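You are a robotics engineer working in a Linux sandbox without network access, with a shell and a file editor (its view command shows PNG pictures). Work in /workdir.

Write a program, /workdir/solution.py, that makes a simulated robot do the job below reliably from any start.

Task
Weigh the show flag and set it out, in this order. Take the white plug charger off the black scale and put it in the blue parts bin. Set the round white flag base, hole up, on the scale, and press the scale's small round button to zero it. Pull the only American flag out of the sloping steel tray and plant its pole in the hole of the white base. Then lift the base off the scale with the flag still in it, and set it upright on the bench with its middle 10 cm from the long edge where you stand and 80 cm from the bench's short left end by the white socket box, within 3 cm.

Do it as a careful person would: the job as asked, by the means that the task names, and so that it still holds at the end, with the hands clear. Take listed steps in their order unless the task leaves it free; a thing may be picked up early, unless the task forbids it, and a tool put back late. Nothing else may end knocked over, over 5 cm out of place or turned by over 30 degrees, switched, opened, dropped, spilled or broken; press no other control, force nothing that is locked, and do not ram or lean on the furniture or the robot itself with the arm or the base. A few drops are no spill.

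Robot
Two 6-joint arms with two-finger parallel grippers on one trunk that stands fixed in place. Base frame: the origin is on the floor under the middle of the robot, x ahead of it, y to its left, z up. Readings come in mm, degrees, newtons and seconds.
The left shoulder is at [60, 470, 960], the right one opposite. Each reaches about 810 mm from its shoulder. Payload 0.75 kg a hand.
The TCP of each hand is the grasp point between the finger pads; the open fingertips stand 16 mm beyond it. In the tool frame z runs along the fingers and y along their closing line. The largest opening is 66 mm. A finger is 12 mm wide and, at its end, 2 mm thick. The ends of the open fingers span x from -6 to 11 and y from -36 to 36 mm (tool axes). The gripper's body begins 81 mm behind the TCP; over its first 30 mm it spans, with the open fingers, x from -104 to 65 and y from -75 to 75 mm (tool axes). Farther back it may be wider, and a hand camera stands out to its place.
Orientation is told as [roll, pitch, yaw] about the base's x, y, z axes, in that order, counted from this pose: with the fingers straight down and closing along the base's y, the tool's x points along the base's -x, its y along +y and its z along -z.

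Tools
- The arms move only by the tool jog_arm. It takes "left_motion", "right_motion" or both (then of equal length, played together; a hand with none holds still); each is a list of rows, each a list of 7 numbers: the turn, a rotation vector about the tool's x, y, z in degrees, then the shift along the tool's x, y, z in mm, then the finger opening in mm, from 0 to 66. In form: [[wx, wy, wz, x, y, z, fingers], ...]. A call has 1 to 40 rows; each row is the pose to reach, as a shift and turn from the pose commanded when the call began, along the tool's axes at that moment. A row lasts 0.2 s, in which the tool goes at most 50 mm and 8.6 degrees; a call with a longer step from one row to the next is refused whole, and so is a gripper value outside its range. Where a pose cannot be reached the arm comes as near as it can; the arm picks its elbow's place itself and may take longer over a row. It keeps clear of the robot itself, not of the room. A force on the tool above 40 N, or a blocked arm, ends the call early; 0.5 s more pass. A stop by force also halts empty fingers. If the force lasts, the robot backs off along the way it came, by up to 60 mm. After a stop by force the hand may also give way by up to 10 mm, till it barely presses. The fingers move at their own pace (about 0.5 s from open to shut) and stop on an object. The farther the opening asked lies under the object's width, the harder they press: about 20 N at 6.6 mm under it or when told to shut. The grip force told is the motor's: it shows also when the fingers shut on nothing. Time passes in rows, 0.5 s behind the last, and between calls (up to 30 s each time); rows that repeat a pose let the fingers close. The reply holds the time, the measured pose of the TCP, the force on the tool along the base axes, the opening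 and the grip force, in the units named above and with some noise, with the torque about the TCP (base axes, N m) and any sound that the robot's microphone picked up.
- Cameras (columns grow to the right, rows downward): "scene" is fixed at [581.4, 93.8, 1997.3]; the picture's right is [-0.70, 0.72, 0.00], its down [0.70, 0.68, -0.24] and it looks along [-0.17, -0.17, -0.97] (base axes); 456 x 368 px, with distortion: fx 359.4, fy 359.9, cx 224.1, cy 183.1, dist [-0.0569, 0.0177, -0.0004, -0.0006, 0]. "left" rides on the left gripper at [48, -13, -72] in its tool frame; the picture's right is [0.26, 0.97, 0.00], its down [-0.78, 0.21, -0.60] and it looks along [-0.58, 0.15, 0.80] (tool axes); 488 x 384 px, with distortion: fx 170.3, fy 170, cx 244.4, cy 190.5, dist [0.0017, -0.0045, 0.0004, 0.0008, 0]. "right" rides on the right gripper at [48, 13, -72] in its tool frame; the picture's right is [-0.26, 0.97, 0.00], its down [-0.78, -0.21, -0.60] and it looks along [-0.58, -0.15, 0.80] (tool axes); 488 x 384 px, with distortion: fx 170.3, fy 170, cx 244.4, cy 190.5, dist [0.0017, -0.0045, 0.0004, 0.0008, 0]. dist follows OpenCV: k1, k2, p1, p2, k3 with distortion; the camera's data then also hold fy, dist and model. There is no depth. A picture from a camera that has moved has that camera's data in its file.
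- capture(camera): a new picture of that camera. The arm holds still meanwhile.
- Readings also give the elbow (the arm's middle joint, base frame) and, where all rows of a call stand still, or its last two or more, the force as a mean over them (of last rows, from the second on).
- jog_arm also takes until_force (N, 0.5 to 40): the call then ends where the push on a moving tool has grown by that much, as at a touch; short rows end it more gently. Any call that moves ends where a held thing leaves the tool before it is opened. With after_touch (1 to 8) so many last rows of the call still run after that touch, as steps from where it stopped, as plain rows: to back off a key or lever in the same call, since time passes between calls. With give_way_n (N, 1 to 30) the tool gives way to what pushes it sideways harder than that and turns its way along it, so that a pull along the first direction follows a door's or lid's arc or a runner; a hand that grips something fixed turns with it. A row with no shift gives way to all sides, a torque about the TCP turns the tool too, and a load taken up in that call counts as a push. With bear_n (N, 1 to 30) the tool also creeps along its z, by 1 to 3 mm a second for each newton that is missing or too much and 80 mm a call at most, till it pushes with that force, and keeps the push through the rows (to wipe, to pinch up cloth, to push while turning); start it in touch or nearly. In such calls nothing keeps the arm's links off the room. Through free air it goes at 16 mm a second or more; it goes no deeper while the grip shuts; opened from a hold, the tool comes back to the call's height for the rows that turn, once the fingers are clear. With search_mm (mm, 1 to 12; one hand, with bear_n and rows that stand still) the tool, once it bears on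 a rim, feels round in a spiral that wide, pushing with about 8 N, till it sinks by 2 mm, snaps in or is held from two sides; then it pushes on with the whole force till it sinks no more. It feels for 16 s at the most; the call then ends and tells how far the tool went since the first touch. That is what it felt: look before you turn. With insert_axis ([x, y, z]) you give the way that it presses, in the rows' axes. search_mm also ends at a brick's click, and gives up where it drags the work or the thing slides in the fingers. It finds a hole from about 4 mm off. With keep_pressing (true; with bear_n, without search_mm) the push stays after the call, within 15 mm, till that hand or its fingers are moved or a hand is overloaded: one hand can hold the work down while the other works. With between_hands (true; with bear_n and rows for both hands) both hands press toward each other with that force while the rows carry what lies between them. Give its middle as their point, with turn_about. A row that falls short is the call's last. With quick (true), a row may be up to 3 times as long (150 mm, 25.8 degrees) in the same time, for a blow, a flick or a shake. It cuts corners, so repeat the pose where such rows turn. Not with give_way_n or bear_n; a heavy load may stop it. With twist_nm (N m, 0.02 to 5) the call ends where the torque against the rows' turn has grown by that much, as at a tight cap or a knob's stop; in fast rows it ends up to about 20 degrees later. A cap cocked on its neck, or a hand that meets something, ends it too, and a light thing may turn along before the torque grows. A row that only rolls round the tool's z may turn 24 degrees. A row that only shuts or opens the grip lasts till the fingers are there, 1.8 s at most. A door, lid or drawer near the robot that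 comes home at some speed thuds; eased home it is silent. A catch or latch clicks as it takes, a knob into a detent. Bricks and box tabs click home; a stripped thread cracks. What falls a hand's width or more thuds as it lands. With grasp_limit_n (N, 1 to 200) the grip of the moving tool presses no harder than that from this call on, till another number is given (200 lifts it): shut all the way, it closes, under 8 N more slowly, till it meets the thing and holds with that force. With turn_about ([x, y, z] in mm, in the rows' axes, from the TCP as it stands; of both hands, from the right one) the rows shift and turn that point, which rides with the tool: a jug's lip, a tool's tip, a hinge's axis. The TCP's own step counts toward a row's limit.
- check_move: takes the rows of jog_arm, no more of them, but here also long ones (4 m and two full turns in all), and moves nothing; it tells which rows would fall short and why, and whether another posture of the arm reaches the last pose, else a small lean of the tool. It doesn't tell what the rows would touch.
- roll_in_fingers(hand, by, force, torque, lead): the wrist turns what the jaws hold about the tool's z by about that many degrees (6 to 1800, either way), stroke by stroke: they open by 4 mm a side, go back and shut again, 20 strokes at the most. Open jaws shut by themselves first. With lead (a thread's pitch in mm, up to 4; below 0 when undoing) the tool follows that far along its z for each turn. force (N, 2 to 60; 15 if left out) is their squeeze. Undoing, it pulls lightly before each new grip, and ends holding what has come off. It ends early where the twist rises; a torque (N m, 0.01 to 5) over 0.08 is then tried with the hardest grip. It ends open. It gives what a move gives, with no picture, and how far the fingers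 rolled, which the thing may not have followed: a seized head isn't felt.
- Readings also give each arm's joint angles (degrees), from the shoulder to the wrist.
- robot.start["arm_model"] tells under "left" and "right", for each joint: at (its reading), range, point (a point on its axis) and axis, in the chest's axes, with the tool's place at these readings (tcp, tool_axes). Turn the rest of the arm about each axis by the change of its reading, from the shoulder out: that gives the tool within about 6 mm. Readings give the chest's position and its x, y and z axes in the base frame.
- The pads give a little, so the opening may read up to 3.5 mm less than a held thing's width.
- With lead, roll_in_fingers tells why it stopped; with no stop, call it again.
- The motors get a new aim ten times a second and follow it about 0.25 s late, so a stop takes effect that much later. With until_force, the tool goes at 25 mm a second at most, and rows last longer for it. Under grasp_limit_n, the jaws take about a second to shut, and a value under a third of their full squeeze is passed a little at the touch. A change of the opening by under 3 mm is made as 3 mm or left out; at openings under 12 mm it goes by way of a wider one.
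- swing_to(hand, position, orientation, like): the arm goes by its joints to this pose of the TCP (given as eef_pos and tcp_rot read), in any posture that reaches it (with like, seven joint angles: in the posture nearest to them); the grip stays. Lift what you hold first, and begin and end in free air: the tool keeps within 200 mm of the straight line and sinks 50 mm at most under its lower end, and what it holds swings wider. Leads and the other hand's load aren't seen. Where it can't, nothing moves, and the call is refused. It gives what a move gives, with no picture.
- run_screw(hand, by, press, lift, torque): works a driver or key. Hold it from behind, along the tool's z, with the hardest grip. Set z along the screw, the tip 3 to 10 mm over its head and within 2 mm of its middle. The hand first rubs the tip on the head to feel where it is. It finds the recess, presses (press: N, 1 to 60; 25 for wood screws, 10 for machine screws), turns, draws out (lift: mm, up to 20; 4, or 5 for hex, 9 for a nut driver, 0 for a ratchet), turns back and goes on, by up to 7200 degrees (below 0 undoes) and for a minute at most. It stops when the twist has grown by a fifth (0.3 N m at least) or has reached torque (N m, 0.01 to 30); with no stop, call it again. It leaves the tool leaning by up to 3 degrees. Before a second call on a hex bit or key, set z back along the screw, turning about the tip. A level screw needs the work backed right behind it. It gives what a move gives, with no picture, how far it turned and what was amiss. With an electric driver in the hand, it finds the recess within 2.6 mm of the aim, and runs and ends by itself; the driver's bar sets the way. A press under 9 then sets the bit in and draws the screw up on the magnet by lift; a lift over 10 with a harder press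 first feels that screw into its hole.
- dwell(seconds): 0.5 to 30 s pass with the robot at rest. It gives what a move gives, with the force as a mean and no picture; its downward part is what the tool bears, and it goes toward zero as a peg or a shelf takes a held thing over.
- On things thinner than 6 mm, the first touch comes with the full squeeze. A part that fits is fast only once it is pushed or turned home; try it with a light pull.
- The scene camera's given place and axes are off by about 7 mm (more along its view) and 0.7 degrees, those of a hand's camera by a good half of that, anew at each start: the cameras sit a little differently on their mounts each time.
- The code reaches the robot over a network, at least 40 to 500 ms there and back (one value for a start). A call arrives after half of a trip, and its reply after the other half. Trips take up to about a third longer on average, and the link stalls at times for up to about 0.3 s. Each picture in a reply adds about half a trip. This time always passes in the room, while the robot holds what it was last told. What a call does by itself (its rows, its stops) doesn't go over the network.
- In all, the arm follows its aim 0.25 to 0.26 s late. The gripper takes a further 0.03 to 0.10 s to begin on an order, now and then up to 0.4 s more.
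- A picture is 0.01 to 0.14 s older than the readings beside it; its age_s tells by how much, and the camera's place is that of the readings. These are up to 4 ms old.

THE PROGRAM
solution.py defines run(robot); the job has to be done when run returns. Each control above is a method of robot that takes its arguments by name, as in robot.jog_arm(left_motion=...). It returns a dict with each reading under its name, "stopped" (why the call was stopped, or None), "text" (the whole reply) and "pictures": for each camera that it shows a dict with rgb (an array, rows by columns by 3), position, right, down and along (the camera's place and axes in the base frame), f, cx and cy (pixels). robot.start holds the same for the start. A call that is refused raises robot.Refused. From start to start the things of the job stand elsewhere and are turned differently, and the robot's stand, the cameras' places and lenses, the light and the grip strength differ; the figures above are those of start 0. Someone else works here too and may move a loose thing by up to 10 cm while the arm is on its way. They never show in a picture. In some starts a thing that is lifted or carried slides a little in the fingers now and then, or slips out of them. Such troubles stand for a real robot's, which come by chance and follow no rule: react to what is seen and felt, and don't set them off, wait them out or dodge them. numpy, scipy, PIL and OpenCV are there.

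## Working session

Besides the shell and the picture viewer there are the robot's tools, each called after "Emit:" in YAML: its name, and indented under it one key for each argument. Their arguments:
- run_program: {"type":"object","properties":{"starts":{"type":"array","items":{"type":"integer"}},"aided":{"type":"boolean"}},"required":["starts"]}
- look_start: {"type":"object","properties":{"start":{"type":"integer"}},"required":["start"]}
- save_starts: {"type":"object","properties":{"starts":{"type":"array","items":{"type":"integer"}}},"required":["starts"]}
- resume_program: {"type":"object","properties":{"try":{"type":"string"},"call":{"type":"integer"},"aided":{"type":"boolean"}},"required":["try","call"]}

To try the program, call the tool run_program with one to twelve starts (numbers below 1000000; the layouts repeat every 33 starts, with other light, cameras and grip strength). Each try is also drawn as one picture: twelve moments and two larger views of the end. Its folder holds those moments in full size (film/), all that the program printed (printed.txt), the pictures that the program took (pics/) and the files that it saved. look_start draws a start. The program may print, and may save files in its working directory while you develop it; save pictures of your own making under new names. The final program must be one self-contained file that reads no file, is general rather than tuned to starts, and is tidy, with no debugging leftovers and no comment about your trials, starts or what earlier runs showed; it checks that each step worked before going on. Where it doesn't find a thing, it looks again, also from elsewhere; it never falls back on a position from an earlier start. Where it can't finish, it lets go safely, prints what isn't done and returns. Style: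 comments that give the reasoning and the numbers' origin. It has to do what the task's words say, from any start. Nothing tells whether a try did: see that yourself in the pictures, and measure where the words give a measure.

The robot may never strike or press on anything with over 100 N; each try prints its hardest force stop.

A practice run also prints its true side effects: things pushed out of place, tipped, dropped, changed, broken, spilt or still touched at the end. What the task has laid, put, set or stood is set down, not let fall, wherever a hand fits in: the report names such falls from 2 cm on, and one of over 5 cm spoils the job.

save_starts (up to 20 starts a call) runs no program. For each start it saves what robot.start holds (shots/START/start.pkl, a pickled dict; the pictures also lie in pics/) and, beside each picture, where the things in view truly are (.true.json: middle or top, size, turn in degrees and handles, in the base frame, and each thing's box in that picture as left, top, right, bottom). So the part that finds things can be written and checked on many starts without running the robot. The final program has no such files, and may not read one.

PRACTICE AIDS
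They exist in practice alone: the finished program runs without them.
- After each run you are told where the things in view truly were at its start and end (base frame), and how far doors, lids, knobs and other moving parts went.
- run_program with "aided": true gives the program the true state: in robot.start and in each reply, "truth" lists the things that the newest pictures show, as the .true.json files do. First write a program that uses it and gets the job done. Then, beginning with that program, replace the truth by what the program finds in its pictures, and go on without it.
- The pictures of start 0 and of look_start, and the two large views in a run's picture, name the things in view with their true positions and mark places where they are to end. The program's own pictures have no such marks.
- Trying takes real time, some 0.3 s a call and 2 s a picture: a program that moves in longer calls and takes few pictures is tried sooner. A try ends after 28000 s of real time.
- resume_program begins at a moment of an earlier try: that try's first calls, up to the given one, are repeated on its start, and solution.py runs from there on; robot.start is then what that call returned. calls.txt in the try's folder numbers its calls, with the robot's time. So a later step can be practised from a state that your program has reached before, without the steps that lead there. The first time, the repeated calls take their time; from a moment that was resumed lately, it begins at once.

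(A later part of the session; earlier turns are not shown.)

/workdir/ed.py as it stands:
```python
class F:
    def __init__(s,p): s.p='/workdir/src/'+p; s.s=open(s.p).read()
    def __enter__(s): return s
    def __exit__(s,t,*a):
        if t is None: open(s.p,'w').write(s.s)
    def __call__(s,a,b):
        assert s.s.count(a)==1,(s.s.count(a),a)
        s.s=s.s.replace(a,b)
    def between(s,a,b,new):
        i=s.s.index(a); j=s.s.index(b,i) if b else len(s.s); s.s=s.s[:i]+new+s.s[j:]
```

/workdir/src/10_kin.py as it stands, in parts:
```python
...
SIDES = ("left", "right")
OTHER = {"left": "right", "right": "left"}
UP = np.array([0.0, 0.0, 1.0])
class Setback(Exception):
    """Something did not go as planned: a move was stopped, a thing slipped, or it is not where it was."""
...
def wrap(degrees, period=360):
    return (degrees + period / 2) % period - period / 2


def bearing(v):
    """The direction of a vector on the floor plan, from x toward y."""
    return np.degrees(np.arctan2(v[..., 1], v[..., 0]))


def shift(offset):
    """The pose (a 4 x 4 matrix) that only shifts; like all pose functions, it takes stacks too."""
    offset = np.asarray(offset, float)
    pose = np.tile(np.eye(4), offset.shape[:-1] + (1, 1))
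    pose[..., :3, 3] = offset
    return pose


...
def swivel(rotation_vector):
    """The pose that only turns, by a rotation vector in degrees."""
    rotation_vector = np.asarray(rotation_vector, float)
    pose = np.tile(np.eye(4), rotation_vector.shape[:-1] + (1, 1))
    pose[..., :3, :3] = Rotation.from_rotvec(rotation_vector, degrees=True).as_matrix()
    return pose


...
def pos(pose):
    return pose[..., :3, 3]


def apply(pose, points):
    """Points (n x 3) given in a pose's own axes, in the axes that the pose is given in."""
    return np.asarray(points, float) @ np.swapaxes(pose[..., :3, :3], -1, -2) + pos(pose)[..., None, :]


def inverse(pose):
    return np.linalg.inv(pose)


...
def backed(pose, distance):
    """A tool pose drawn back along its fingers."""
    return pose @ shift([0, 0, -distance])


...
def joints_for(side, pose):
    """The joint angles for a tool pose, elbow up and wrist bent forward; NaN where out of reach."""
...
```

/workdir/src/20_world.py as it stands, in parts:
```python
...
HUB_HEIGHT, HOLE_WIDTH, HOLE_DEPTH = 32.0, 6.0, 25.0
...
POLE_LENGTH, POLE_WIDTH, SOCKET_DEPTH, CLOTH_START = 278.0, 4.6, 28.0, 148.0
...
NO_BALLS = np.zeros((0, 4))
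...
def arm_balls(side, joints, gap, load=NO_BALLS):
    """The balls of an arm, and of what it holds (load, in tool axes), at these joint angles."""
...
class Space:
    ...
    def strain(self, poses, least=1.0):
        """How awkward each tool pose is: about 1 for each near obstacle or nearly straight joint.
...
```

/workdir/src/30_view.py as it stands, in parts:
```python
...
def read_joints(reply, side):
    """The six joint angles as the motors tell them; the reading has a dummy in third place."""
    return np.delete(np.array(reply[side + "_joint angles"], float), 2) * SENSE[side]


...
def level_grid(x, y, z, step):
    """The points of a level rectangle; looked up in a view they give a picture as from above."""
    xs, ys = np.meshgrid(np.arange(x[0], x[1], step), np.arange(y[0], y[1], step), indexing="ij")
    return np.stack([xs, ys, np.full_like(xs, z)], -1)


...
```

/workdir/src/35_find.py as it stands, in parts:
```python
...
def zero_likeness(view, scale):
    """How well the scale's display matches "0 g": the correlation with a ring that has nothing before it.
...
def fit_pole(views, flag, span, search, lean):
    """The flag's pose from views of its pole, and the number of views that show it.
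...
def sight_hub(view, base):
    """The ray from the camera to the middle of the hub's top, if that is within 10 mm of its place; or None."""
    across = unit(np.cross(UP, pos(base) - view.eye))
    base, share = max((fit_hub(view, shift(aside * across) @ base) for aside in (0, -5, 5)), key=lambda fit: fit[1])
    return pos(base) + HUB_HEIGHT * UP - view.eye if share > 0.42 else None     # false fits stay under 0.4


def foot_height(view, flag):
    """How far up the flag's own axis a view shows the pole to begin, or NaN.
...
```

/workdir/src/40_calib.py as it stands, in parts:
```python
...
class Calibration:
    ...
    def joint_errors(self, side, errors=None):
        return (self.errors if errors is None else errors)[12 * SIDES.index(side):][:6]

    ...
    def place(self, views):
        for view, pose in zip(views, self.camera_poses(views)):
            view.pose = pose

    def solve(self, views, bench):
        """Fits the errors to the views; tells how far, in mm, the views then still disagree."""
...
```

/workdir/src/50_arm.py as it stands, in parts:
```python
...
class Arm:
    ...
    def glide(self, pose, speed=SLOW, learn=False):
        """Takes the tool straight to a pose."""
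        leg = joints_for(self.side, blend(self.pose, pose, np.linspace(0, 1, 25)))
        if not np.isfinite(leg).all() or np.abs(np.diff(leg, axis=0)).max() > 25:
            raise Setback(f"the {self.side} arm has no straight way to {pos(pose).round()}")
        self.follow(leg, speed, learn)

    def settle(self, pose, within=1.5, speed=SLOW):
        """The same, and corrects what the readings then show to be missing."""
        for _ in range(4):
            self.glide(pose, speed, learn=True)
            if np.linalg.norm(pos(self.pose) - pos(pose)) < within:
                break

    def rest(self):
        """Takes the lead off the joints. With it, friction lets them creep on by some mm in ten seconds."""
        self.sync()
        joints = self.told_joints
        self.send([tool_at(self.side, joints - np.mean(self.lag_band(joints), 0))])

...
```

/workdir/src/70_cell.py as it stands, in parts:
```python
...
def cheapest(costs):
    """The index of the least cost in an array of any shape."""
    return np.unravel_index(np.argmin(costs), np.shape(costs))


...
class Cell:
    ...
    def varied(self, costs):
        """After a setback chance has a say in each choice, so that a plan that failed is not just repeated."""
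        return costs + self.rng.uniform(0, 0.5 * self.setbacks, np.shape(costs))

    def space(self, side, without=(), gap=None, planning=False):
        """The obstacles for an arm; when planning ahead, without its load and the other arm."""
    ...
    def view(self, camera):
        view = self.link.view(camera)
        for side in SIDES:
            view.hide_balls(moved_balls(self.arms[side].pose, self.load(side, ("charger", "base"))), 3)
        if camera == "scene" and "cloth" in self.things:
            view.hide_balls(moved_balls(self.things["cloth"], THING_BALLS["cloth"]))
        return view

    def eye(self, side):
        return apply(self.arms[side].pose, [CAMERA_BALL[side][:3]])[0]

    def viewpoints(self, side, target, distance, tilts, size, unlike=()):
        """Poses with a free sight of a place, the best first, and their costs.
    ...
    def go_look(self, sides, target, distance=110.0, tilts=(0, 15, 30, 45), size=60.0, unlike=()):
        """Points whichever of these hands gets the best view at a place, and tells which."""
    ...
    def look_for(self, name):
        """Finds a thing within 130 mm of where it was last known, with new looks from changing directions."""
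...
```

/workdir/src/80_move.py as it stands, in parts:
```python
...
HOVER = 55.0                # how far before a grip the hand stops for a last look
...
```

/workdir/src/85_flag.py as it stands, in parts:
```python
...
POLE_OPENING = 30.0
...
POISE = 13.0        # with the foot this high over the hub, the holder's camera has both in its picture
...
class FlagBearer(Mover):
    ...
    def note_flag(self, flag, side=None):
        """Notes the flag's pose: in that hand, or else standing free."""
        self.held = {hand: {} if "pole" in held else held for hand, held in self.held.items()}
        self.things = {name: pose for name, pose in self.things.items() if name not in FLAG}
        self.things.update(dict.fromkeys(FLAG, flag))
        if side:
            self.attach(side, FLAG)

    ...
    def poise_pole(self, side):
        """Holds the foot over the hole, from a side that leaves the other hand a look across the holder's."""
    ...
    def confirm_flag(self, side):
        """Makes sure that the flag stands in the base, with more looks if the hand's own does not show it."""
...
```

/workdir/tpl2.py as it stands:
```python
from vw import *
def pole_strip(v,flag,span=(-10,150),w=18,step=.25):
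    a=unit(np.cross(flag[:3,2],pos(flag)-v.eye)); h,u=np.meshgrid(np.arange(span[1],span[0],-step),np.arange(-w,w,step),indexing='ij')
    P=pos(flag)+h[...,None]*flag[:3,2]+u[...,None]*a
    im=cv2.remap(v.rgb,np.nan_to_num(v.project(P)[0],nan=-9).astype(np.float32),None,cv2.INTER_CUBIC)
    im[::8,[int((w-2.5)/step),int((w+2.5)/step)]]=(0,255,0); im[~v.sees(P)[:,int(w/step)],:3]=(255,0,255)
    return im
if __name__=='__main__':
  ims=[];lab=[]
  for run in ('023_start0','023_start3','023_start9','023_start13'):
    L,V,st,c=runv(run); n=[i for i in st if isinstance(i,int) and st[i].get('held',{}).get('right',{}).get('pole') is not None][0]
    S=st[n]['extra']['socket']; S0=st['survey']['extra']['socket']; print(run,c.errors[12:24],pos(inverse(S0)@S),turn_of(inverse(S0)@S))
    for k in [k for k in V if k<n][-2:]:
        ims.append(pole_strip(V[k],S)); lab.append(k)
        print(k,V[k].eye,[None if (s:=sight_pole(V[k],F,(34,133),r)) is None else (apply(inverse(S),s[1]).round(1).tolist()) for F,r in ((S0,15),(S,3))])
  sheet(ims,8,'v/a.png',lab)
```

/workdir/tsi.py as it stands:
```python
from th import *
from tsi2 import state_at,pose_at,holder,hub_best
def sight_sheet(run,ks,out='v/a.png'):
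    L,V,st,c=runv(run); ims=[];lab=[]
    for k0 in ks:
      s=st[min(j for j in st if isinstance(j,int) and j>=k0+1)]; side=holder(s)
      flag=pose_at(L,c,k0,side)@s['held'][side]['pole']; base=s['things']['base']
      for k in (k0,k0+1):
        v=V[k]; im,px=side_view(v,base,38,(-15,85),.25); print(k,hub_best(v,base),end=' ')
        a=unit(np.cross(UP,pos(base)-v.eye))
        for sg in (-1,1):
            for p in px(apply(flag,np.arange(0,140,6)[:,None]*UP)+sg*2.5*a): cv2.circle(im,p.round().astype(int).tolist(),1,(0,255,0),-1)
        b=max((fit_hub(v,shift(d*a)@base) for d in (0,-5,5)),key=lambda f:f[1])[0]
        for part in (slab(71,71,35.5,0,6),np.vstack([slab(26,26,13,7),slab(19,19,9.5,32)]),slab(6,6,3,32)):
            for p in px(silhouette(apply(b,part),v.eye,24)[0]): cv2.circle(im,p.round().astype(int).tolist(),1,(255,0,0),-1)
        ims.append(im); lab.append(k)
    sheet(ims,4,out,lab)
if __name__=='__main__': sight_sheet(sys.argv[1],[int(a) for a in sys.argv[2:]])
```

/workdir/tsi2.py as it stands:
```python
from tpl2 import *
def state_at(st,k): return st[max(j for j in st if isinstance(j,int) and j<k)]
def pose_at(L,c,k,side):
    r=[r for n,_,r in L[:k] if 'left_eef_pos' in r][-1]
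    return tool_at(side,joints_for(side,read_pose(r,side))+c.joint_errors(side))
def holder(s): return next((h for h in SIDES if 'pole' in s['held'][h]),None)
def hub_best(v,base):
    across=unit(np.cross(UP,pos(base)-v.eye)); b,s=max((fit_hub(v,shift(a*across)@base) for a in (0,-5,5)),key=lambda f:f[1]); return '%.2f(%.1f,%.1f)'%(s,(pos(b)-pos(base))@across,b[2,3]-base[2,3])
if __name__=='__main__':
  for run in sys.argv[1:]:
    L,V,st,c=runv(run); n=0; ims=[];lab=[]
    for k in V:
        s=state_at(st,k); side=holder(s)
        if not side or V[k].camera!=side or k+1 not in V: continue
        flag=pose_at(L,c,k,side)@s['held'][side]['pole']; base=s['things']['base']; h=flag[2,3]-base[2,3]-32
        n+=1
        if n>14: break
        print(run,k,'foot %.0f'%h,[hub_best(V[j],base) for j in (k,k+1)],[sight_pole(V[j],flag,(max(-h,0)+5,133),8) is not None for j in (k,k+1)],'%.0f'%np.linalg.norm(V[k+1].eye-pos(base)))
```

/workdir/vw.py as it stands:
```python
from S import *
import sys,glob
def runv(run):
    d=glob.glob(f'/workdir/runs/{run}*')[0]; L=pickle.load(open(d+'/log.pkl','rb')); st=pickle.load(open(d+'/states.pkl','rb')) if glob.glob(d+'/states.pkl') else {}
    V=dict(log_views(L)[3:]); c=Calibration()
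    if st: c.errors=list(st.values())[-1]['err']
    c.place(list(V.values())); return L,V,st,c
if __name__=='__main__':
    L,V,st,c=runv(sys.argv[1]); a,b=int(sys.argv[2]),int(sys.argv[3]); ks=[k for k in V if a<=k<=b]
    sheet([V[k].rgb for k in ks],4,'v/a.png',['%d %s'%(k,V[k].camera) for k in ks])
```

Emit:
resume_program:
  try: "024_start13"
  call: 159
  aided: true

```text
start 13: the program ran to its end; ended at 486 s after 66 calls; force stops 0; side effects: flag is still touched; picture: runs/025_start13/film.png
truly, at the start (base frame, mm): plug charger middle [430.0, -161.0, 820.0], turned 90.0 degrees; parts bin middle [380.0, -31.0, 822.0], turned -90.0 degrees; flag desk stand middle [570.0, -356.0, 806.0], turned 73.0 degrees; kitchen scale pan top [458.0, -181.0, 808.0], turned -90.0 degrees; kitchen scale tare button middle [354.0, -236.0, 809.0], slid to -0.0 (shut 0.0, open 2.0); small american flag middle [490.0, -730.0, 1082.0], turned -57.0 degrees; white stand's hole top [570.0, -356.0, 797.0], turned 73.0 degrees; demo bench top [660.0, -290.0, 790.0], turned 90.0 degrees; degreaser spray trigger middle [347.0, 335.0, 1015.0], turned to -0.0 degrees (shut 0.0, open 20.0); degreaser spray middle [360.0, 300.0, 925.0], turned -70.0 degrees; flag cloth middle [450.0, -777.0, 1110.0], its own corners [[492.0, -736.0, 1093.0], [414.0, -811.0, 1035.0], [378.0, -747.0, 1094.0], [490.0, -760.0, 1191.0]], 41% lying open; lid middle [350.0, 620.0, 818.0], turned 100.0 degrees; flag cloth middle [674.0, 309.0, 968.0], its own corners [[715.0, 323.0, 949.0], [640.0, 285.0, 889.0], [633.0, 373.0, 940.0], [711.0, 321.0, 1050.0]], 37% lying open
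truly, at the end (base frame, mm): plug charger middle [381.0, -23.0, 817.0], turned 91.0 degrees; parts bin middle [380.0, -31.0, 822.0], turned -90.0 degrees; flag desk stand middle [406.0, -195.0, 824.0], turned 71.0 degrees; kitchen scale pan top [458.0, -181.0, 808.0], turned -90.0 degrees; kitchen scale tare button middle [354.0, -236.0, 809.0], slid to -0.0 (shut 0.0, open 2.0); small american flag middle [545.0, -181.0, 935.0], turned 77.0 degrees; white stand's hole top [406.0, -195.0, 815.0], turned 71.0 degrees; demo bench top [660.0, -290.0, 790.0], turned 90.0 degrees; kitchen scale middle [440.0, -181.0, 799.0], turned -90.0 degrees; washer middle [405.0, -53.0, 795.0], turned 0.0 degrees; nut middle [359.0, -54.0, 798.0], turned 0.0 degrees; flag cloth middle [616.0, -193.0, 887.0], its own corners [[557.0, -177.0, 936.0], [587.0, -198.0, 801.0], [645.0, -261.0, 845.0], [654.0, -176.0, 968.0]], 29% lying open; sponge bowl middle [360.0, 125.0, 815.0], turned 90.0 degrees; locating pin middle [702.0, -253.0, 845.0], turned 90.0 degrees; locating pin middle [702.0, -271.0, 845.0], turned 90.0 degrees; locating pin middle [702.0, -289.0, 845.0], turned 90.0 degrees
truly, parts that move: kitchen scale tare button slides from 0 (shut) to 2 (open) mm: -0 at the start, -0 to 2 on the way, -0 at the end; degreaser spray trigger turns from 0 (shut) to 20 (open) degrees: -0 at the start, -0 to -0 on the way, -0 at the end; turntable plate turns from 0 (shut) to 360 (open) degrees: 0.3 at the start, 0.3 to 0.3 on the way, 0.3 at the end

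   sight base [-0.07  0.02] foot [-0.51  0.2 ] rise -0.1 hi -2.4 lean [ 0.13 -0.53] dist 235 cross 74
trial 0 True [-1.8  1.2 15.7]
before [-0.9 -0.2  0.6]
   [5] STOP stopped in row 12 (right hand): it sank and bears again, or is held from two sides; the commanded pose is now 
   [5] the right tool went since the first touch: [-0.4, -8.3, -15.7]
setback right arm: stopped in row 12 (right hand): it sank and bears again, or is held from two sides; the commanded pose is now the measured one
after [  3.5  -5.1 -16.3] t 11.8 width 3.5
False [  3.5  -5.4 -16.3]
true [501.0, -187.0, 962.0] [835.0, 1088.0] [440.0, -187.0, 824.0]
   foot 1 0.4969448127642193
trial 1 False [ 2.5 -9.2 10.4]
before [-1.3  2.9  2.4]
   [16] STOP stopped in row 12 (right hand): it sank and bears again, or is held from two sides; the commanded pose is now 
   [16] the right tool went since the first touch: [0.6, -0.1, -18.4]
setback right arm: stopped in row 12 (right hand): it sank and bears again, or is held from two sides; the commanded pose is now the measured one
after [  2.9   5.2 -56.1] t 7.2 width 3.5
False [  2.7   4.9 -56.3]
true [542.0, -178.0, 882.0] [813.0, 951.0] [421.0, -189.0, 824.0]
   foot 0 23.990201938720453
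trial 2 False [2.2 4.9 9.5]
before [-0.7 -0.2  2.1]
   [27] the right tool went since the first touch: [-0.1, 1.7, -3.9]
after [  2.5   5.8 -60.2] t 20.8 width 3.5
False [  2.7   5.  -59.9]
true [545.0, -170.0, 870.0] [813.0, 928.0] [410.0, -192.0, 824.0]
   foot 0 17.48443961749583
trial 3 False [ 2.3  4.9 10.4]
before [1.3 1.  2.2]
   [38] the right tool went since the first touch: [0.0, 0.6, 0.4]
after [  6.8   6.4 -60.4] t 21.6 width 3.5
False [  6.9   6.3 -60.2]
true [550.0, -173.0, 869.0] [813.0, 925.0] [410.0, -188.0, 824.0]
   foot 0 nan
trial 4 False [ 7.4  7.1 11.6]
before [-1.1  2.6  2.4]
   [49] the right tool went since the first touch: [2.6, 0.8, 1.0]
after [  5.    9.2 -59.9] t 21.2 width 3.1
False [  5.2   8.  -59.7]
true [547.0, -165.0, 869.0] [814.0, 925.0] [412.0, -191.0, 824.0]
   foot 0 nan
trial 5 False [ 4.7  8.3 10.4]
before [-0.7 -0.6  2.2]
   [60] the right tool went since the first touch: [-0.7, -2.0, -0.8]
after [  0.3  -0.3 -61.6] t 21.4 width 3.5
False [  0.2  -1.1 -61.4]
true [545.0, -180.0, 865.0] [814.0, 916.0] [407.0, -193.0, 824.0]
   foot 0 nan
calls 66 pics 30 cpu 2
```

```bash
cd /workdir && export OMP_NUM_THREADS=1 && cat > tent.py <<'E'
from tsi2 import *
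def descents(run):
    L,V,st,c=runv(run); out=[]; cur=None
    for k in range(1,len(L)):
        if k not in st: continue
        s=st[k]; side=holder(s)
        if not side or 'base' not in s['things']: cur=None; continue
        if L[k][0]=='capture':
            if k-1 in V and V[k-1].camera==side and V[k].camera==OTHER[side]: cur=dict(k=k-1,side=side,pts=[],eyes=[V[k-1].eye-pos(s['things']['base']),V[k].eye-pos(s['things']['base'])]); out.append(cur)
            else: cur=None; continue
        if cur is None: continue
        flag=pose_at(L,c,k+1,side)@s['held'][side]['pole']; cur['pts'].append(pos(flag)-pos(s['things']['base'])-32*UP)
    return out
if __name__=='__main__':
  for run in sys.argv[1:]:
    for d in descents(run):
        p=np.array(d['pts'])
        if p[0,2]<2: continue
        ok=p[:,2].min()<-5; j=np.flatnonzero(p[:,2]<0.3)
        if not len(j): continue
        j=j[0]
        print(run,d['k'],'IN ' if ok else '   ',' '.join('(%4.1f %4.1f|%4.1f)'%tuple(q) for q in p[max(j-2,0):j+2]),'  b %.0f %.0f'%tuple(bearing(np.array(d['eyes']))))
E
python tent.py 024_start13 | head -70
```

```text
024_start13 158     (-1.0  1.0| 7.3) (-0.0  0.4| 3.7) (-1.1  0.5|-0.4) ( 0.2  0.7|-0.5)   b 172 98
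024_start13 168     (-1.0  0.0| 5.3) (-0.3  0.8| 1.5) ( 0.9  1.5|-0.5) ( 1.3  1.6|-0.6)   b 173 98
024_start13 177     (-0.3 -0.9| 9.6) (-1.1  0.4| 4.4) ( 0.4  1.0| 0.1) ( 1.1  1.3|-1.1)   b 172 98
024_start13 185     (-1.4 -0.5| 4.5) ( 0.7 -0.6| 1.1) ( 0.9  0.3|-1.3) ( 1.7  1.0|-1.0)   b 172 98
024_start13 194     (-1.9 -1.6| 9.3) (-0.4 -0.5| 4.1) (-0.1  0.6|-0.4) ( 1.4  0.8|-1.3)   b 172 98
024_start13 202     (-2.0 -0.4|10.2) (-2.2  0.0| 4.8) (-0.9  0.1|-0.3) ( 0.1  1.1|-1.0)   b 171 98
024_start13 215     (-0.3  0.4| 6.5) (-0.3 -1.1| 1.4) (-0.7  0.5|-0.9) ( 1.4  1.7|-1.1)   b 171 98
024_start13 224     (-1.9 -0.5| 5.5) (-0.4  0.1| 2.2) (-0.2  0.7|-1.0) ( 1.0  1.6|-1.3)   b 171 99
024_start13 233     (-1.2 -0.4| 5.9) (-0.5  0.8| 2.0) (-0.3  0.7|-1.0) ( 1.2  0.2|-1.1)   b 170 99
024_start13 242     (-1.0 -0.7| 5.3) (-0.1 -0.0| 1.4) ( 0.5  1.0|-0.9) ( 1.4  1.6|-0.9)   b 169 99
024_start13 251     ( 0.0 -1.1| 4.9) (-0.6  0.6| 0.5) ( 0.4  1.3|-1.2) ( 0.7  1.3|-1.2)   b 169 99
024_start13 260     (-3.3  0.2|10.1) (-0.3 -0.6| 4.8) (-0.7  0.2| 0.1) (-0.2  0.2|-0.6)   b 168 100
024_start13 272     ( 0.6 -0.5| 5.7) (-0.7  0.1| 0.7) ( 0.8  0.8|-0.9) ( 1.5  1.1|-1.0)   b 168 98
024_start13 281 IN  (-0.9 -0.2| 5.6) (-0.4  0.8| 2.3) ( 0.4 -1.5|-2.6) (-0.5 -0.9|-7.2)   b 168 99
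024_start13 295     ( 0.3  0.7| 5.4) (-0.4  0.3| 1.3) ( 0.0  0.3|-0.3) ( 0.5  0.4|-0.3)   b 165 98
024_start13 304     (-0.1  0.0| 5.5) (-0.8  0.6| 1.0) ( 0.2  0.2|-0.5) ( 0.9  0.5|-0.6)   b 166 98
024_start13 313     (-3.1 -0.9| 9.1) (-0.3  0.1| 5.0) (-0.4  0.1| 0.1) ( 0.6  0.6|-0.3)   b 165 98
024_start13 321     ( 0.1 -1.1| 5.0) (-0.5 -0.7| 0.8) ( 0.1  0.2|-0.7) ( 0.9  0.7|-0.7)   b 166 99
024_start13 345     (-0.8 -0.3| 7.5) (-0.3 -1.4| 4.1) (-0.7 -0.2| 0.0) (-0.1  1.3|-0.8)   b 172 98
024_start13 355     ( 0.0  0.7| 6.1) (-0.7  0.2| 2.4) (-1.1 -0.0|-1.0) ( 0.4  0.8|-0.6)   b 172 99
024_start13 364 IN  (-0.4  0.5| 2.7) ( 1.0  0.8| 0.6) (-0.1 -1.2|-2.6) (-0.8 -1.1|-6.8)   b 174 99
024_start13 380     (-1.1 -0.4| 4.9) (-1.4 -1.6| 0.9) (-0.5 -0.6|-0.8) ( 0.4  0.1|-1.0)   b 172 99
024_start13 390     (-0.5 -1.2| 6.0) ( 0.2 -0.0| 3.7) (-0.6  0.6|-0.0) (-0.0  0.6|-0.5)   b 173 99
024_start13 399     (-0.7 -0.0| 6.0) (-0.1  0.6| 3.6) ( 0.3  0.4|-0.2) ( 0.6  1.4|-1.0)   b 172 99
024_start13 412     (-1.3 -0.5| 6.5) (-0.8 -0.5| 2.2) (-0.9 -0.2|-0.5) ( 0.7  1.1|-0.6)   b 172 98
024_start13 421     (-1.7 -1.3| 5.7) (-1.1 -0.0| 2.1) (-0.4  0.6|-0.8) ( 0.2  1.1|-1.1)   b 172 98
024_start13 430     (-1.3 -0.9| 6.9) (-0.9 -0.9| 2.7) (-0.8 -0.7|-0.6) ( 0.2  0.3|-0.6)   b 172 98
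024_start13 439     (-0.9 -1.1| 6.2) (-0.3 -0.4| 2.7) (-0.8  0.2|-0.5) ( 0.7  1.5|-0.6)   b 172 98
024_start13 448     (-1.0 -0.1| 4.8) (-0.6  0.2| 2.3) ( 0.1  0.4| 0.2) ( 0.9  1.0|-0.7)   b 171 99
024_start13 458     ( 1.2 -0.5| 4.3) ( 0.3  0.7| 2.0) ( 0.2  1.5|-0.6) ( 0.9  1.2|-1.0)   b 171 99
024_start13 472 IN  (-0.7 -2.4| 5.6) (-0.7 -1.6| 1.3) ( 0.0  0.1|-1.1) (-0.8 -0.1|-5.2)   b 171 98
024_start13 487     (-0.7  0.2| 6.7) (-0.6 -0.1| 2.2) (-0.1  0.1|-0.6) ( 0.6  0.6|-0.6)   b 169 97
024_start13 496     (-0.9 -0.4| 6.5) (-0.2  1.0| 3.6) (-0.4  1.4|-0.1) ( 0.8 -0.5|-0.7)   b 172 98
024_start13 505 IN  (-0.2 -0.6| 6.0) (-0.7 -0.6| 1.9) (-0.4 -0.1|-1.9) (-0.2 -0.3|-5.6)   b 171 98
024_start13 520     (-0.4 -0.5| 6.4) (-1.5 -0.3| 2.2) (-0.2  0.8|-0.5) ( 0.5  1.2|-1.1)   b 170 98
024_start13 529     ( 0.4 -1.1| 4.3) (-0.5 -0.2| 0.6) ( 0.3  0.4|-0.5) ( 0.3  0.4|-0.4)   b 171 98
024_start13 552 IN  (-0.9 -1.3| 5.6) (-0.5  0.0| 1.5) ( 0.6 -1.1|-2.2) (-0.5 -0.3|-6.2)   b 162 99
024_start13 567     (-0.6  1.0| 6.9) ( 0.8 -0.8| 2.8) (-0.1 -0.1|-0.5) ( 1.0  1.0|-0.7)   b 162 98
024_start13 576     ( 0.2 -1.1| 6.7) (-0.4 -0.7| 2.6) (-0.4 -0.1|-1.1) ( 0.9  0.2|-1.3)   b 163 98
024_start13 585     (-1.0  0.1| 6.2) ( 1.2 -0.9| 3.4) (-0.6 -0.3|-0.9) ( 1.5  0.6|-1.1)   b 163 99
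024_start13 594     (-1.4 -0.3| 7.0) (-0.2 -0.0| 3.6) (-0.5  0.0|-0.6) ( 0.5  0.8|-0.9)   b 163 99
024_start13 603     (-0.4  0.8| 7.3) ( 0.9 -0.1| 3.6) (-0.5  0.2|-0.2) ( 1.2  0.9|-0.2)   b 163 99
024_start13 616     (-0.8 -0.3| 5.3) (-0.4  0.3| 1.8) ( 0.2 -1.4|-0.9) ( 0.9 -0.8|-1.1)   b 163 98
024_start13 625     ( 0.6 -1.2| 7.0) ( 0.2 -0.9| 2.9) (-0.3 -0.7|-0.4) ( 0.4  1.4|-0.4)   b 163 98
024_start13 634     (-0.7 -1.6| 6.5) (-0.7 -0.0| 1.6) ( 0.4  0.7|-0.0) ( 0.6  0.5|-0.0)   b 163 99
024_start13 643     (-0.2  1.8| 7.7) ( 1.0 -0.6| 4.4) ( 0.1 -0.4|-0.1) ( 1.2  0.8|-0.1)   b 162 99
024_start13 652 IN  (-1.4  0.6| 5.9) ( 0.2 -1.3| 2.7) ( 0.3  0.3|-0.9) ( 0.6 -0.1|-4.3)   b 163 99
024_start13 667     (-0.2  0.9| 4.9) ( 0.7 -0.7| 0.8) ( 1.1  0.1| 0.1) ( 1.1  0.4| 0.1)   b 161 99
024_start13 680     (-1.0 -1.7| 5.6) (-0.9 -0.5| 0.3) ( 0.2  2.0|-1.4) ( 1.5  1.2|-1.5)   b 161 99
024_start13 689     ( 0.7 -0.3| 5.0) ( 0.3  1.1| 0.7) ( 1.5  0.9|-0.3) ( 1.6  0.6|-0.3)   b 162 99
024_start13 698     ( 0.4  0.9| 3.6) (-0.1  1.0| 0.4) ( 1.0  1.3|-0.4) ( 1.7  1.5|-0.3)   b 163 99
024_start13 707     ( 1.0 -1.9| 3.9) ( 0.9 -0.0| 1.2) ( 1.0  0.8|-0.7) ( 1.2  1.0|-0.7)   b 163 99
024_start13 717     ( 0.4 -0.9| 6.2) (-0.1  0.1| 2.3) ( 0.8  0.8|-0.4) ( 0.9  0.6|-0.4)   b 163 99
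024_start13 727 IN  (-1.7  0.7| 4.9) ( 0.4 -0.7| 1.7) (-1.4  0.3|-3.6) ( 0.2 -1.3|-7.6)   b 163 99
024_start13 754 IN  (-0.5 -0.5| 7.1) (-0.8 -0.2| 2.6) ( 0.9 -0.6|-0.6) (-0.3 -0.7|-5.1)   b 157 98
024_start13 769     (-0.6  0.6| 6.5) ( 0.1 -0.7| 1.8) ( 0.2 -0.5|-1.1) ( 1.1  0.1|-0.8)   b 155 97
024_start13 778     ( 0.3  0.1| 3.4) ( 0.0  0.3| 0.4) ( 1.2  0.5|-0.7) ( 1.7  0.4|-0.7)   b 157 98
024_start13 787     (-1.2  0.8| 6.0) (-0.2 -0.7| 1.6) (-0.4 -0.5|-0.8) ( 1.1 -0.1|-0.7)   b 157 98
024_start13 796     ( 0.5 -0.6| 6.6) (-0.3 -0.6| 2.2) ( 0.3 -0.1| 0.3) ( 0.9  0.3| 0.0)   b 156 98
024_start13 805     (-0.1  1.7| 4.8) ( 0.6  0.8| 1.4) ( 0.9  0.6|-0.9) ( 1.3  0.6|-1.0)   b 156 98
024_start13 818     (-0.2  0.7| 7.1) (-1.5  0.6| 1.5) ( 0.5 -1.0|-1.0) ( 1.0 -0.4|-1.1)   b 155 99
024_start13 827 IN  (-0.7 -0.3| 5.2) ( 0.3 -0.4| 1.4) (-0.6 -0.4|-3.9) ( 0.1 -0.6|-7.9)   b 155 99
024_start13 841 IN  ( 0.2 -0.0| 7.9) ( 0.1  0.5| 3.8) ( 0.5 -0.7| 0.0) (-0.8 -1.2|-5.6)   b 154 98
024_start13 855     ( 0.4  0.1| 4.7) (-0.6  0.6| 0.3) ( 1.1  1.2| 0.1) ( 1.1  1.2| 0.0)   b 152 98
024_start13 864     (-1.0  0.5| 9.9) (-1.0  0.5| 4.1) (-0.7  0.9|-0.3) ( 1.0  1.3|-0.9)   b 153 98
024_start13 872     ( 1.0 -0.3| 6.9) (-0.2 -0.1| 1.1) ( 1.5  0.3|-0.9) ( 1.8  0.4|-1.0)   b 152 98
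024_start13 885     ( 0.6  0.6| 3.7) ( 0.9  0.5| 0.4) ( 1.4  0.6|-0.3) ( 1.5  0.7|-0.3)   b 152 98
024_start13 895     ( 0.9 -1.8|10.0) (-0.3 -1.1| 3.9) ( 0.1 -1.1|-1.1) ( 1.4 -0.3|-1.3)   b 152 98
024_start13 903 IN  (-0.3  0.8| 7.2) ( 0.4 -0.0| 3.4) ( 0.6 -1.1| 0.3) (-0.8 -1.6|-5.5)   b 152 98
024_start13 917     (-1.0  1.7| 6.2) ( 0.5  0.2| 2.6) ( 0.0 -0.3|-0.8) ( 1.1  0.8|-1.0)   b 150 98Exception ignored on flushing sys.stdout:
BrokenPipeError: [Errno 32] Broken pipe
```

```bash
cd /workdir && export OMP_NUM_THREADS=1 && cat th.py | head -30; python tsi.py 024_start13 168 304
```

```text
from vw import *
def side_view(v,base,w=45,z=(-20,60),step=.125):
    """picture resampled on the vertical plane through the base's axis, across the line of sight"""
    across=unit(np.cross(UP,pos(base)-v.eye))
    u,h=np.meshgrid(np.arange(-w,w,step),np.arange(z[1],z[0],-step))
    P=pos(base)+u[...,None]*across+h[...,None]*UP
    im=cv2.remap(v.rgb,np.nan_to_num(v.project(P)[0],nan=-9).astype(np.float32),None,cv2.INTER_CUBIC)
    def px(points):
        r=points-v.eye; n=np.cross(across,UP); t=((pos(base)-v.eye)@n)/(r@n); Q=v.eye+r*t[:,None]-pos(base)
        return np.c_[(Q@across+w)/step,(z[1]-Q[:,2])/step]
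    return im,px
if __name__=='__main__':
    ims=[]
    for run,ks in (('019_start9',(231,282,230)),('019_start3',(180,181,193))):
        L,V,st,c=runv(run); base=st['zero_scale']['things']['base']; base[2,3]=808
        for k in ks:
            b,sh=fit_outline(APPEARANCES['base'],[V[k]],base)
            im,px=side_view(V[k],b,40,(-15,50))
            for part in (slab(71,71,35.5,0,4.5),np.vstack([slab(26,26,13,5),slab(19,19,9.5,32)]),slab(6,6,3,32)):
                sp,_=silhouette(apply(b,part),V[k].eye,40)
                for p in px(sp): cv2.circle(im,p.round().astype(int).tolist(),1,(255,0,0),-1)
            ims.append(im); print(k,sh,pos(b))
    sheet(ims,3,'v/a.png')
168 0.74(0.0,-2.5) 169 0.79(0.0,0.0) 304 0.79(-0.0,-2.4) 305 0.71(-0.0,0.1) 
```

View /workdir/v/a.png

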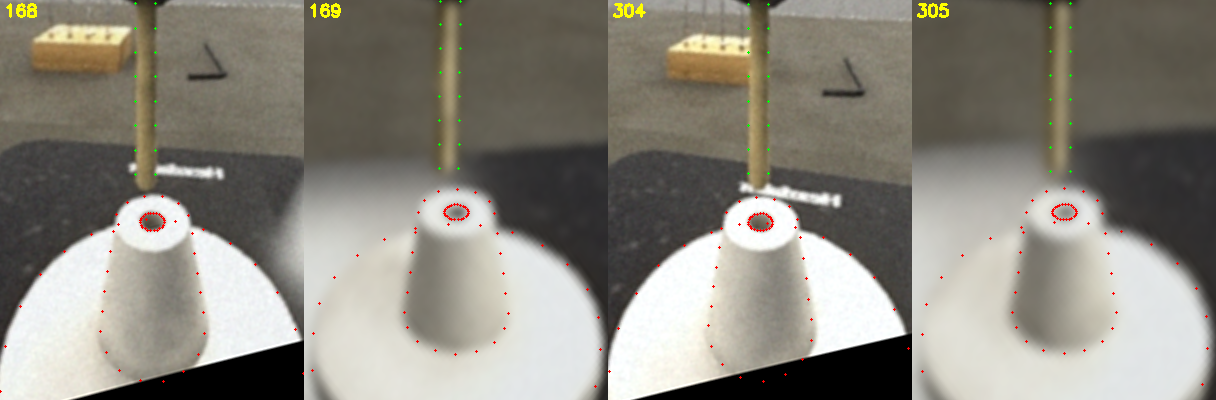

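```bash
cd /workdir && export OMP_NUM_THREADS=1 && cat > /tmp/simd.py <<'E'
import numpy as np
from scipy.spatial.distance import cdist
rng=np.random.default_rng(0)
g=np.stack(np.meshgrid(*[np.arange(-2,2.01,.25)]*2),-1).reshape(-1,2)
def run(mode,sb,sd,sp=0.8,sc=0.8,pk=0.7):
    out=[]
    for t in range(3000):
        b=rng.normal(0,sb,2); d=rng.normal(0,sd,2); misses=[]; aims=[]
        for n in range(1,200):
            if mode=='plain' or not misses: a=np.zeros(2)
            elif mode=='away': a=-np.mean(misses,0)
            else:
                w=np.exp(-(g*g).sum(1)/2/sp**2)*np.prod(1-pk*np.exp(-cdist(g,misses,'sqeuclidean')/2/sc**2),1)
                a=g[w.argmax()]
                if mode=='bayes+d': a=a-(np.sum(misses,0)-np.sum(aims,0))/(len(aims)+2)
            p=a+d+rng.normal(0,.5,2)
            if np.linalg.norm(p-b+rng.normal(0,.3,2))<.8: break
            misses.append(p); aims.append(a)
        out.append(n)
    return 'mean %.1f'%np.mean(out),np.percentile(out,[50,90,99,99.9])
for sb,sd in((.3,.3),(.55,.35),(.8,.4)):
    print(sb,sd)
    for m in('plain','away','bayes','bayes+d'): print('  ',m,*run(m,sb,sd))
    for sp,sc,pk in((.6,.7,.6),(.6,.6,.5),(.8,.7,.5)): print('   bayes',sp,sc,pk,*run('bayes',sb,sd,sp,sc,pk))
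E
python /tmp/simd.py
```

```text
0.3 0.3
   plain mean 2.5 [ 2.     5.    13.01  28.008]
   away mean 2.3 [ 2.     5.     8.    14.001]
   bayes mean 2.3 [ 2.     4.    12.    25.003]
   bayes+d mean 2.5 [ 2.     5.    14.    36.006]
   bayes 0.6 0.7 0.6 mean 2.2 [ 2.  4.  8. 12.]
   bayes 0.6 0.6 0.5 mean 2.2 [ 2.     4.     8.01  12.001]
   bayes 0.8 0.7 0.5 mean 2.2 [ 2.     4.     8.01  14.001]
0.55 0.35
   plain mean 6.7 [  2.    11.   101.03 199.  ]
   away mean 4.3 [  2.      8.     38.03  108.091]
   bayes mean 3.4 [ 2.     7.    20.    36.002]
   bayes+d mean 3.3 [ 2.    7.   18.01 35.  ]
   bayes 0.6 0.7 0.6 mean 3.5 [ 2.  7. 19. 36.]
   bayes 0.6 0.6 0.5 mean 3.7 [ 2.     8.    20.    39.004]
   bayes 0.8 0.7 0.5 mean 3.2 [ 2.     7.    15.    29.009]
0.8 0.4
   plain mean 19.6 [  4.  49. 199. 199.]
   away mean 14.5 [  3.  27. 199. 199.]
   bayes mean 5.8 [ 3.   14.   36.   60.01]
   bayes+d mean 5.2 [ 3.    12.    32.    76.002]
   bayes 0.6 0.7 0.6 mean 6.7 [  3.     15.     44.    114.085]
   bayes 0.6 0.6 0.5 mean 7.5 [  3.     18.     60.01  100.011]
   bayes 0.8 0.7 0.5 mean 6.3 [ 3.    15.    44.01  91.002]
```

```bash
cd /workdir && export OMP_NUM_THREADS=1 && grep -n "other arm\|leant" runs/02[34]*/printed.txt | cut -c1-220 | head -20; python - <<'E'
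from tsi2 import *
L,V,st,c=runv('024_start3'); n=0
for k,(nm,a,r) in enumerate(L):
    if 'other arm' in r.get('text','') or 'leant' in r.get('text',''):
        J={s:read_joints(r,s) for s in SIDES}
        B={s:arm_balls(s,J[s]+c.joint_errors(s),r[s+'_finger_gap']) for s in SIDES}
        D=cdist(B['left'][:,:3],B['right'][:,:3])-B['left'][:,3:]-B['right'][:,3]
        i,j=cheapest(D); n+=1
        if n<12: print(k,D.min().round(1),i,j,len(D),[l for l in r['text'].split('\n') if 'other arm' in l or 'leant' in l], r['stopped'])
E
```

```text
runs/024_start3/printed.txt:81:  2.8/9.6  1.8/4.4  0.8/2.1  0.9/-0.7  2.0/-3.3  1.1/-5.4  2.8/-6.1  2.7/-7.3  3.1/-8.4  3.9/-9.3  4.1/-10.0  3.6/-10.8  4.4/-11.2   [564] the left forearm leant on something, up to 5 N
runs/024_start3/printed.txt:82:  5.4/-13.3   [565] the left forearm leant on something, up to 5 N
runs/024_start3/printed.txt:83:  5.3/-14.4   [566] the left forearm leant on something, up to 7 N
runs/024_start3/printed.txt:84:  6.3/-15.6   [567] the left forearm leant on something, up to 8 N
runs/024_start3/printed.txt:85:  6.9/-16.9   [568] the left forearm leant on something, up to 10 N
runs/024_start3/printed.txt:86:  7.1/-18.2   [569] the left forearm leant on something, up to 11 N
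runs/024_start3/printed.txt:87:  7.1/-19.8   [570] the left forearm leant on something, up to 12 N
runs/024_start3/printed.txt:88:  7.6/-21.3   [571] left hand out of reach, approached as far as the arm can: row 1 (row 1: the arm would meet the other arm; short by 6.0 mm and 2.0 degrees)
runs/024_start3/printed.txt:89:   [571] the left forearm leant on something, up to 11 N
runs/024_start3/printed.txt:90:  7.6/-21.5   [572] left hand out of reach, approached as far as the arm can: row 1 (row 1: the arm would meet the other arm; short by 8.0 mm and 2.0 degrees)
runs/024_start3/printed.txt:91:   [572] the left forearm leant on something, up to 11 N
runs/024_start3/printed.txt:92:  7.6/-21.6   [573] left hand out of reach, approached as far as the arm can: row 1 (row 1: the arm would meet the other arm; short by 17.0 mm and 3.0 degrees)
runs/024_start3/printed.txt:93:   [573] the left forearm leant on something, up to 10 N
runs/024_start3/printed.txt:94:   [574] left hand out of reach, approached as far as the arm can: row 1 (row 1: the arm would meet the other arm; short by 8.0 mm and 1.0 degrees)
runs/024_start3/printed.txt:95:   [574] the left forearm leant on something, up to 9 N
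runs/024_start3/printed.txt:96:  7.6/-21.6   [575] left hand out of reach, approached as far as the arm can: row 1 (row 1: the arm would meet the other arm; short by 11.0 mm and 2.0 degrees)
runs/024_start3/printed.txt:97:   [575] the left forearm leant on something, up to 9 N
runs/024_start3/printed.txt:98:  7.7/-21.6   [576] left hand out of reach, approached as far as the arm can: row 1 (row 1: the arm would meet the other arm; short by 23.0 mm and 3.0 degrees)
runs/024_start3/printed.txt:99:   [576] the left forearm leant on something, up to 9 N
runs/024_start3/printed.txt:100:   [579] left hand out of reach, approached as far as the arm can: row 1 (row 1: the arm would meet the other arm; short by 15.0 mm and 1.0 degrees)
564 -7.9 37 35 51 ['the left forearm leant on something, up to 5 N'] None
565 -8.0 37 35 51 ['the left forearm leant on something, up to 5 N'] None
566 -8.8 37 35 51 ['the left forearm leant on something, up to 7 N'] None
567 -9.0 37 35 51 ['the left forearm leant on something, up to 8 N'] None
568 -9.2 37 35 51 ['the left forearm leant on something, up to 10 N'] None
569 -8.6 37 35 51 ['the left forearm leant on something, up to 11 N'] None
570 -9.5 37 35 51 ['the left forearm leant on something, up to 12 N'] None
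571 -9.6 37 35 51 ['left hand out of reach, approached as far as the arm can: row 1 (row 1: the arm would meet the other arm; short by 6.0 mm and 2.0 degrees)', 'the left forearm leant on something, up to 11 N'] None
572 -9.5 37 35 51 ['left hand out of reach, approached as far as the arm can: row 1 (row 1: the arm would meet the other arm; short by 8.0 mm and 2.0 degrees)', 'the left forearm leant on something, up to 11 N'] None
573 -10.0 37 35 51 ['left hand out of reach, approached as far as the arm can: row 1 (row 1: the arm would meet the other arm; short by 17.0 mm and 3.0 degrees)', 'the left forearm leant on something, up to 10 N'] None
574 -9.0 37 35 51 ['left hand out of reach, approached as far as the arm can: row 1 (row 1: the arm would meet the other arm; short by 8.0 mm and 1.0 degrees)', 'the left forearm leant on something, up to 9 N'] None
```

```bash
cd /workdir && python - <<'E'
from ed import F
with F('85_flag.py') as r:
    r('''

class FlagBearer(Mover):''','''

def likeliest_hole(misses):
    """Where the hole most likely lies, from its seen place, once the foot has met the rim at some spots.

    Light from one side shifts the pole's image, so sightings are off by some 0.8 mm, each the same way.
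    """
    spots = level_grid((-2, 2.1), (-2, 2.1), 0, 0.25).reshape(-1, 3)
    odds = np.exp(-(spots ** 2).sum(1) / (2 * 0.8 ** 2))
    for miss in misses:
        odds *= 1 - 0.5 * np.exp(-((spots - miss)[:, :2] ** 2).sum(1))
    return spots[np.argmax(odds)]


class FlagBearer(Mover):''')
    r("fit_pole([view], self.flag, (15, CLOTH_START - 15), 4, 2)","fit_pole([view], self.flag, (6, CLOTH_START - 15), 4, 2)")
    r.between("    def foot_at(","    def poise_pole(",'''    @property
    def mouth(self):
        return pos(self.things["base"]) + HUB_HEIGHT * UP

    @property
    def foot(self):
        """The place of the pole's foot, from the middle of the hole's mouth."""
        return pos(self.flag) - self.mouth

    def foot_at(self, side, place):
        """The tool pose that holds the pole upright with its foot at such a place."""
        upright = swivel(np.degrees(np.cross(self.flag[:3, 2], UP)))
        return shift(self.mouth + place) @ upright @ shift(-pos(self.flag)) @ self.arms[side].pose

    def sight_in(self, side):
        """Refits the hub and the pole above it in the same two views, so that the cameras' errors cancel."""
        views, base = [self.view(side), self.view(OTHER[side])], self.things["base"]
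        for _ in range(2):
            rays = [sight_hub(view, base) for view in views]
            if any(ray is None for ray in rays):
                return False
            # Each view tells only where the hub lies across its line of sight.
            across = np.cross(UP, rays)
            base = shift(np.linalg.solve([*across, UP], [*(across * [v.eye for v in views]).sum(1), base[2, 3]]))
        flag, count = fit_pole(views, self.flag, (5, CLOTH_START - 15), 8, 3)
        if count < 2:
            return False
        # The holder's view is the nearer one. It shows the foot as much too high as it shows the hub.
        too_high = (views[0].eye + rays[0] - self.mouth)[2]
        rise = np.nan_to_num(foot_height(views[0], flag) - too_high)
        print('\\n   sight base', (pos(base) - pos(self.things["base"]))[:2], 'foot', (pos(flag) - pos(self.flag))[:2], 'rise %.1f hi %.1f' % (rise, too_high), 'dist %.0f' % np.linalg.norm(rays[1]), 'cross %.0f' % wrap(bearing(rays[0]) - bearing(rays[1])), end='')  # DEV
        self.things["base"] = base
        self.note_flag(flag @ shift(rise * UP), side)
        return True

    def lower_foot(self, side, aside, depth, step):
        """Lowers the foot in steps, aiming anew at each, till it is that deep or stalls; tells the places passed.

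        With short steps the soft arm bears lightly on the rim. Under a firm push, as for search_mm,
        the pole swings round in the fingers and shoves the base away.
        """
        track = [self.foot]
        while track[-1][2] > -depth and (len(track) < 3 or track[-2][2] - track[-1][2] > 1):
            self.arms[side].glide(self.foot_at(side, aside + (track[-1][2] - step) * UP))
            track.append(self.foot)
        print('  %.1f %.1f/%.1f>%.1f' % (*track[-min(len(track), 2)], track[-1][2]), end='')  # DEV
        return track

    def push_home(self, side, aside):
        """Lowers the pole to the hole's bottom, and sees that it stands in the hub and not beside it."""
        for step in (5, 5, 8, 12):
            if self.foot[2] > 3 - HOLE_DEPTH:
                self.lower_foot(side, aside, HOLE_DEPTH - 3, step)
                self.arms[side].rest()
        # The holder's own fingers now hide much from it, so each view counts for what it shows.
        views = [self.view(side), self.view(OTHER[side])]
        flag, _ = fit_pole(views, self.flag, (HOLE_DEPTH + 5, CLOTH_START - 15), 8, 3)
        hubs = [view.eye + ray for view in views if (ray := sight_hub(view, self.things["base"])) is not None]
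        print('\\n   deep', _, [apply(inverse(flag), [hub])[0] for hub in hubs])  # DEV
        return (self.foot[2] < -HOLE_DEPTH / 2 and len(hubs) > 0
                and np.linalg.norm(apply(inverse(flag), hubs)[:, :2], axis=1).max() < 6)    # beside it, 12

''')
    r("arm.settle(self.foot_at(side, POISE), 2)","arm.settle(self.foot_at(side, POISE * UP), 2)")
    r.between("        eyes = [self.eye(side)] * 3","    def confirm_flag(",'''        seated = self.foot_at(side, -HOLE_DEPTH * UP)
        way = arm_balls(side, joints_for(side, np.array([seated, backed(seated, HOVER)])), POLE_OPENING)
        eyes = [self.eye(side)] * 3
        for _ in range(3):
            self.go_look([OTHER[side]], self.mouth + POISE * UP, 70, (52, 64, 76), 20, eyes, way.reshape(-1, 4))
            self.arms[OTHER[side]].rest()
            misses = []
            while len(misses) < 9 and self.sight_in(side):
                aside = likeliest_hole(misses)
                track = self.lower_foot(side, aside, 5, 3.5)
                if self.foot[2] < -5 and self.push_home(side, aside):
                    return
                misses.append(np.mean(track[-3:][:2], 0))
                arm.glide(self.foot_at(side, POISE * UP))
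                arm.rest()
            eyes.append(self.eye(OTHER[side]))
            self.look_for("base")
            if np.linalg.norm(self.foot[:2]) > 10:
                raise Setback("the base has been moved")
        raise Setback("the pole does not go into the hole")

''')
    r("""            print('   pull', round(risen, 1), stalls)\n""","""            print(' pull %.0f' % risen + '!' * stalls, end='')  # DEV\n""")
    r("""print('   foot', count, height)""","""print('   foot %d %.1f' % (count, height), end='')  # DEV""")
with F('70_cell.py') as r:
    r("""    def viewpoints(self, side, target, distance, tilts, size, unlike=()):""","""    def viewpoints(self, side, target, distance, tilts, size, unlike, reserved):""")
    r("""        They lie at about that distance and, if there is room, in other directions than the eyes given.
""","""        They lie at about that distance and, if there is room, in other directions than the eyes given.
        They also keep clear of the reserved balls, where the other arm is going to be.
""")
    r("""        space = self.space(side)
        cost = self.varied(space.strain(poses, 25)""","""        space = self.space(side)
        space.balls = np.vstack([space.balls, reserved - [0, 0, 0, 10]])
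        cost = self.varied(space.strain(poses, 25)""")
    r("size=60.0, unlike=()):","size=60.0, unlike=(), reserved=NO_BALLS):")
    r("self.viewpoints(side, target, distance, tilts, size, unlike), None","self.viewpoints(side, target, distance, tilts, size, unlike, reserved), None")
    r("print('   look_for', name)","print('   look_for', name)  # DEV")
with F('90_job.py') as r:
    r("print('white', area)","print('white', area)  # DEV")
    r("""print('zero', zero_likeness(views[-1], self.things["scale"]))""","""print('zero', zero_likeness(views[-1], self.things["scale"]))  # DEV""")
    r("""print('goal miss', pos(self.things["base"]) - goal)""","""print('goal miss', pos(self.things["base"]) - goal)  # DEV""")
E
grep -n "foot_offset\|print(" src/*.py | cut -c1-150
```

```text
src/70_cell.py:228:        print('   look_for', name)  # DEV
src/85_flag.py:108:            print(' pull %.0f' % risen + '!' * stalls, end='')  # DEV
src/85_flag.py:123:        print('   foot %d %.1f' % (count, height), end='')  # DEV
src/85_flag.py:184:        print('\n   sight base', (pos(base) - pos(self.things["base"]))[:2], 'foot', (pos(flag) - pos(self.flag))[:2], 'rise %.1f h
src/85_flag.py:199:        print('  %.1f %.1f/%.1f>%.1f' % (*track[-min(len(track), 2)], track[-1][2]), end='')  # DEV
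src/85_flag.py:212:        print('\n   deep', _, [apply(inverse(flag), [hub])[0] for hub in hubs])  # DEV
src/90_job.py:55:        print('white', area)  # DEV
src/90_job.py:85:            print('zero', zero_likeness(views[-1], self.things["scale"]))  # DEV
src/90_job.py:118:        print("The scale's button clicked, but its display could not be read.")
src/90_job.py:152:        print('goal miss', pos(self.things["base"]) - goal)  # DEV
src/90_job.py:171:            print(f"Trying again: {setback}.")
```

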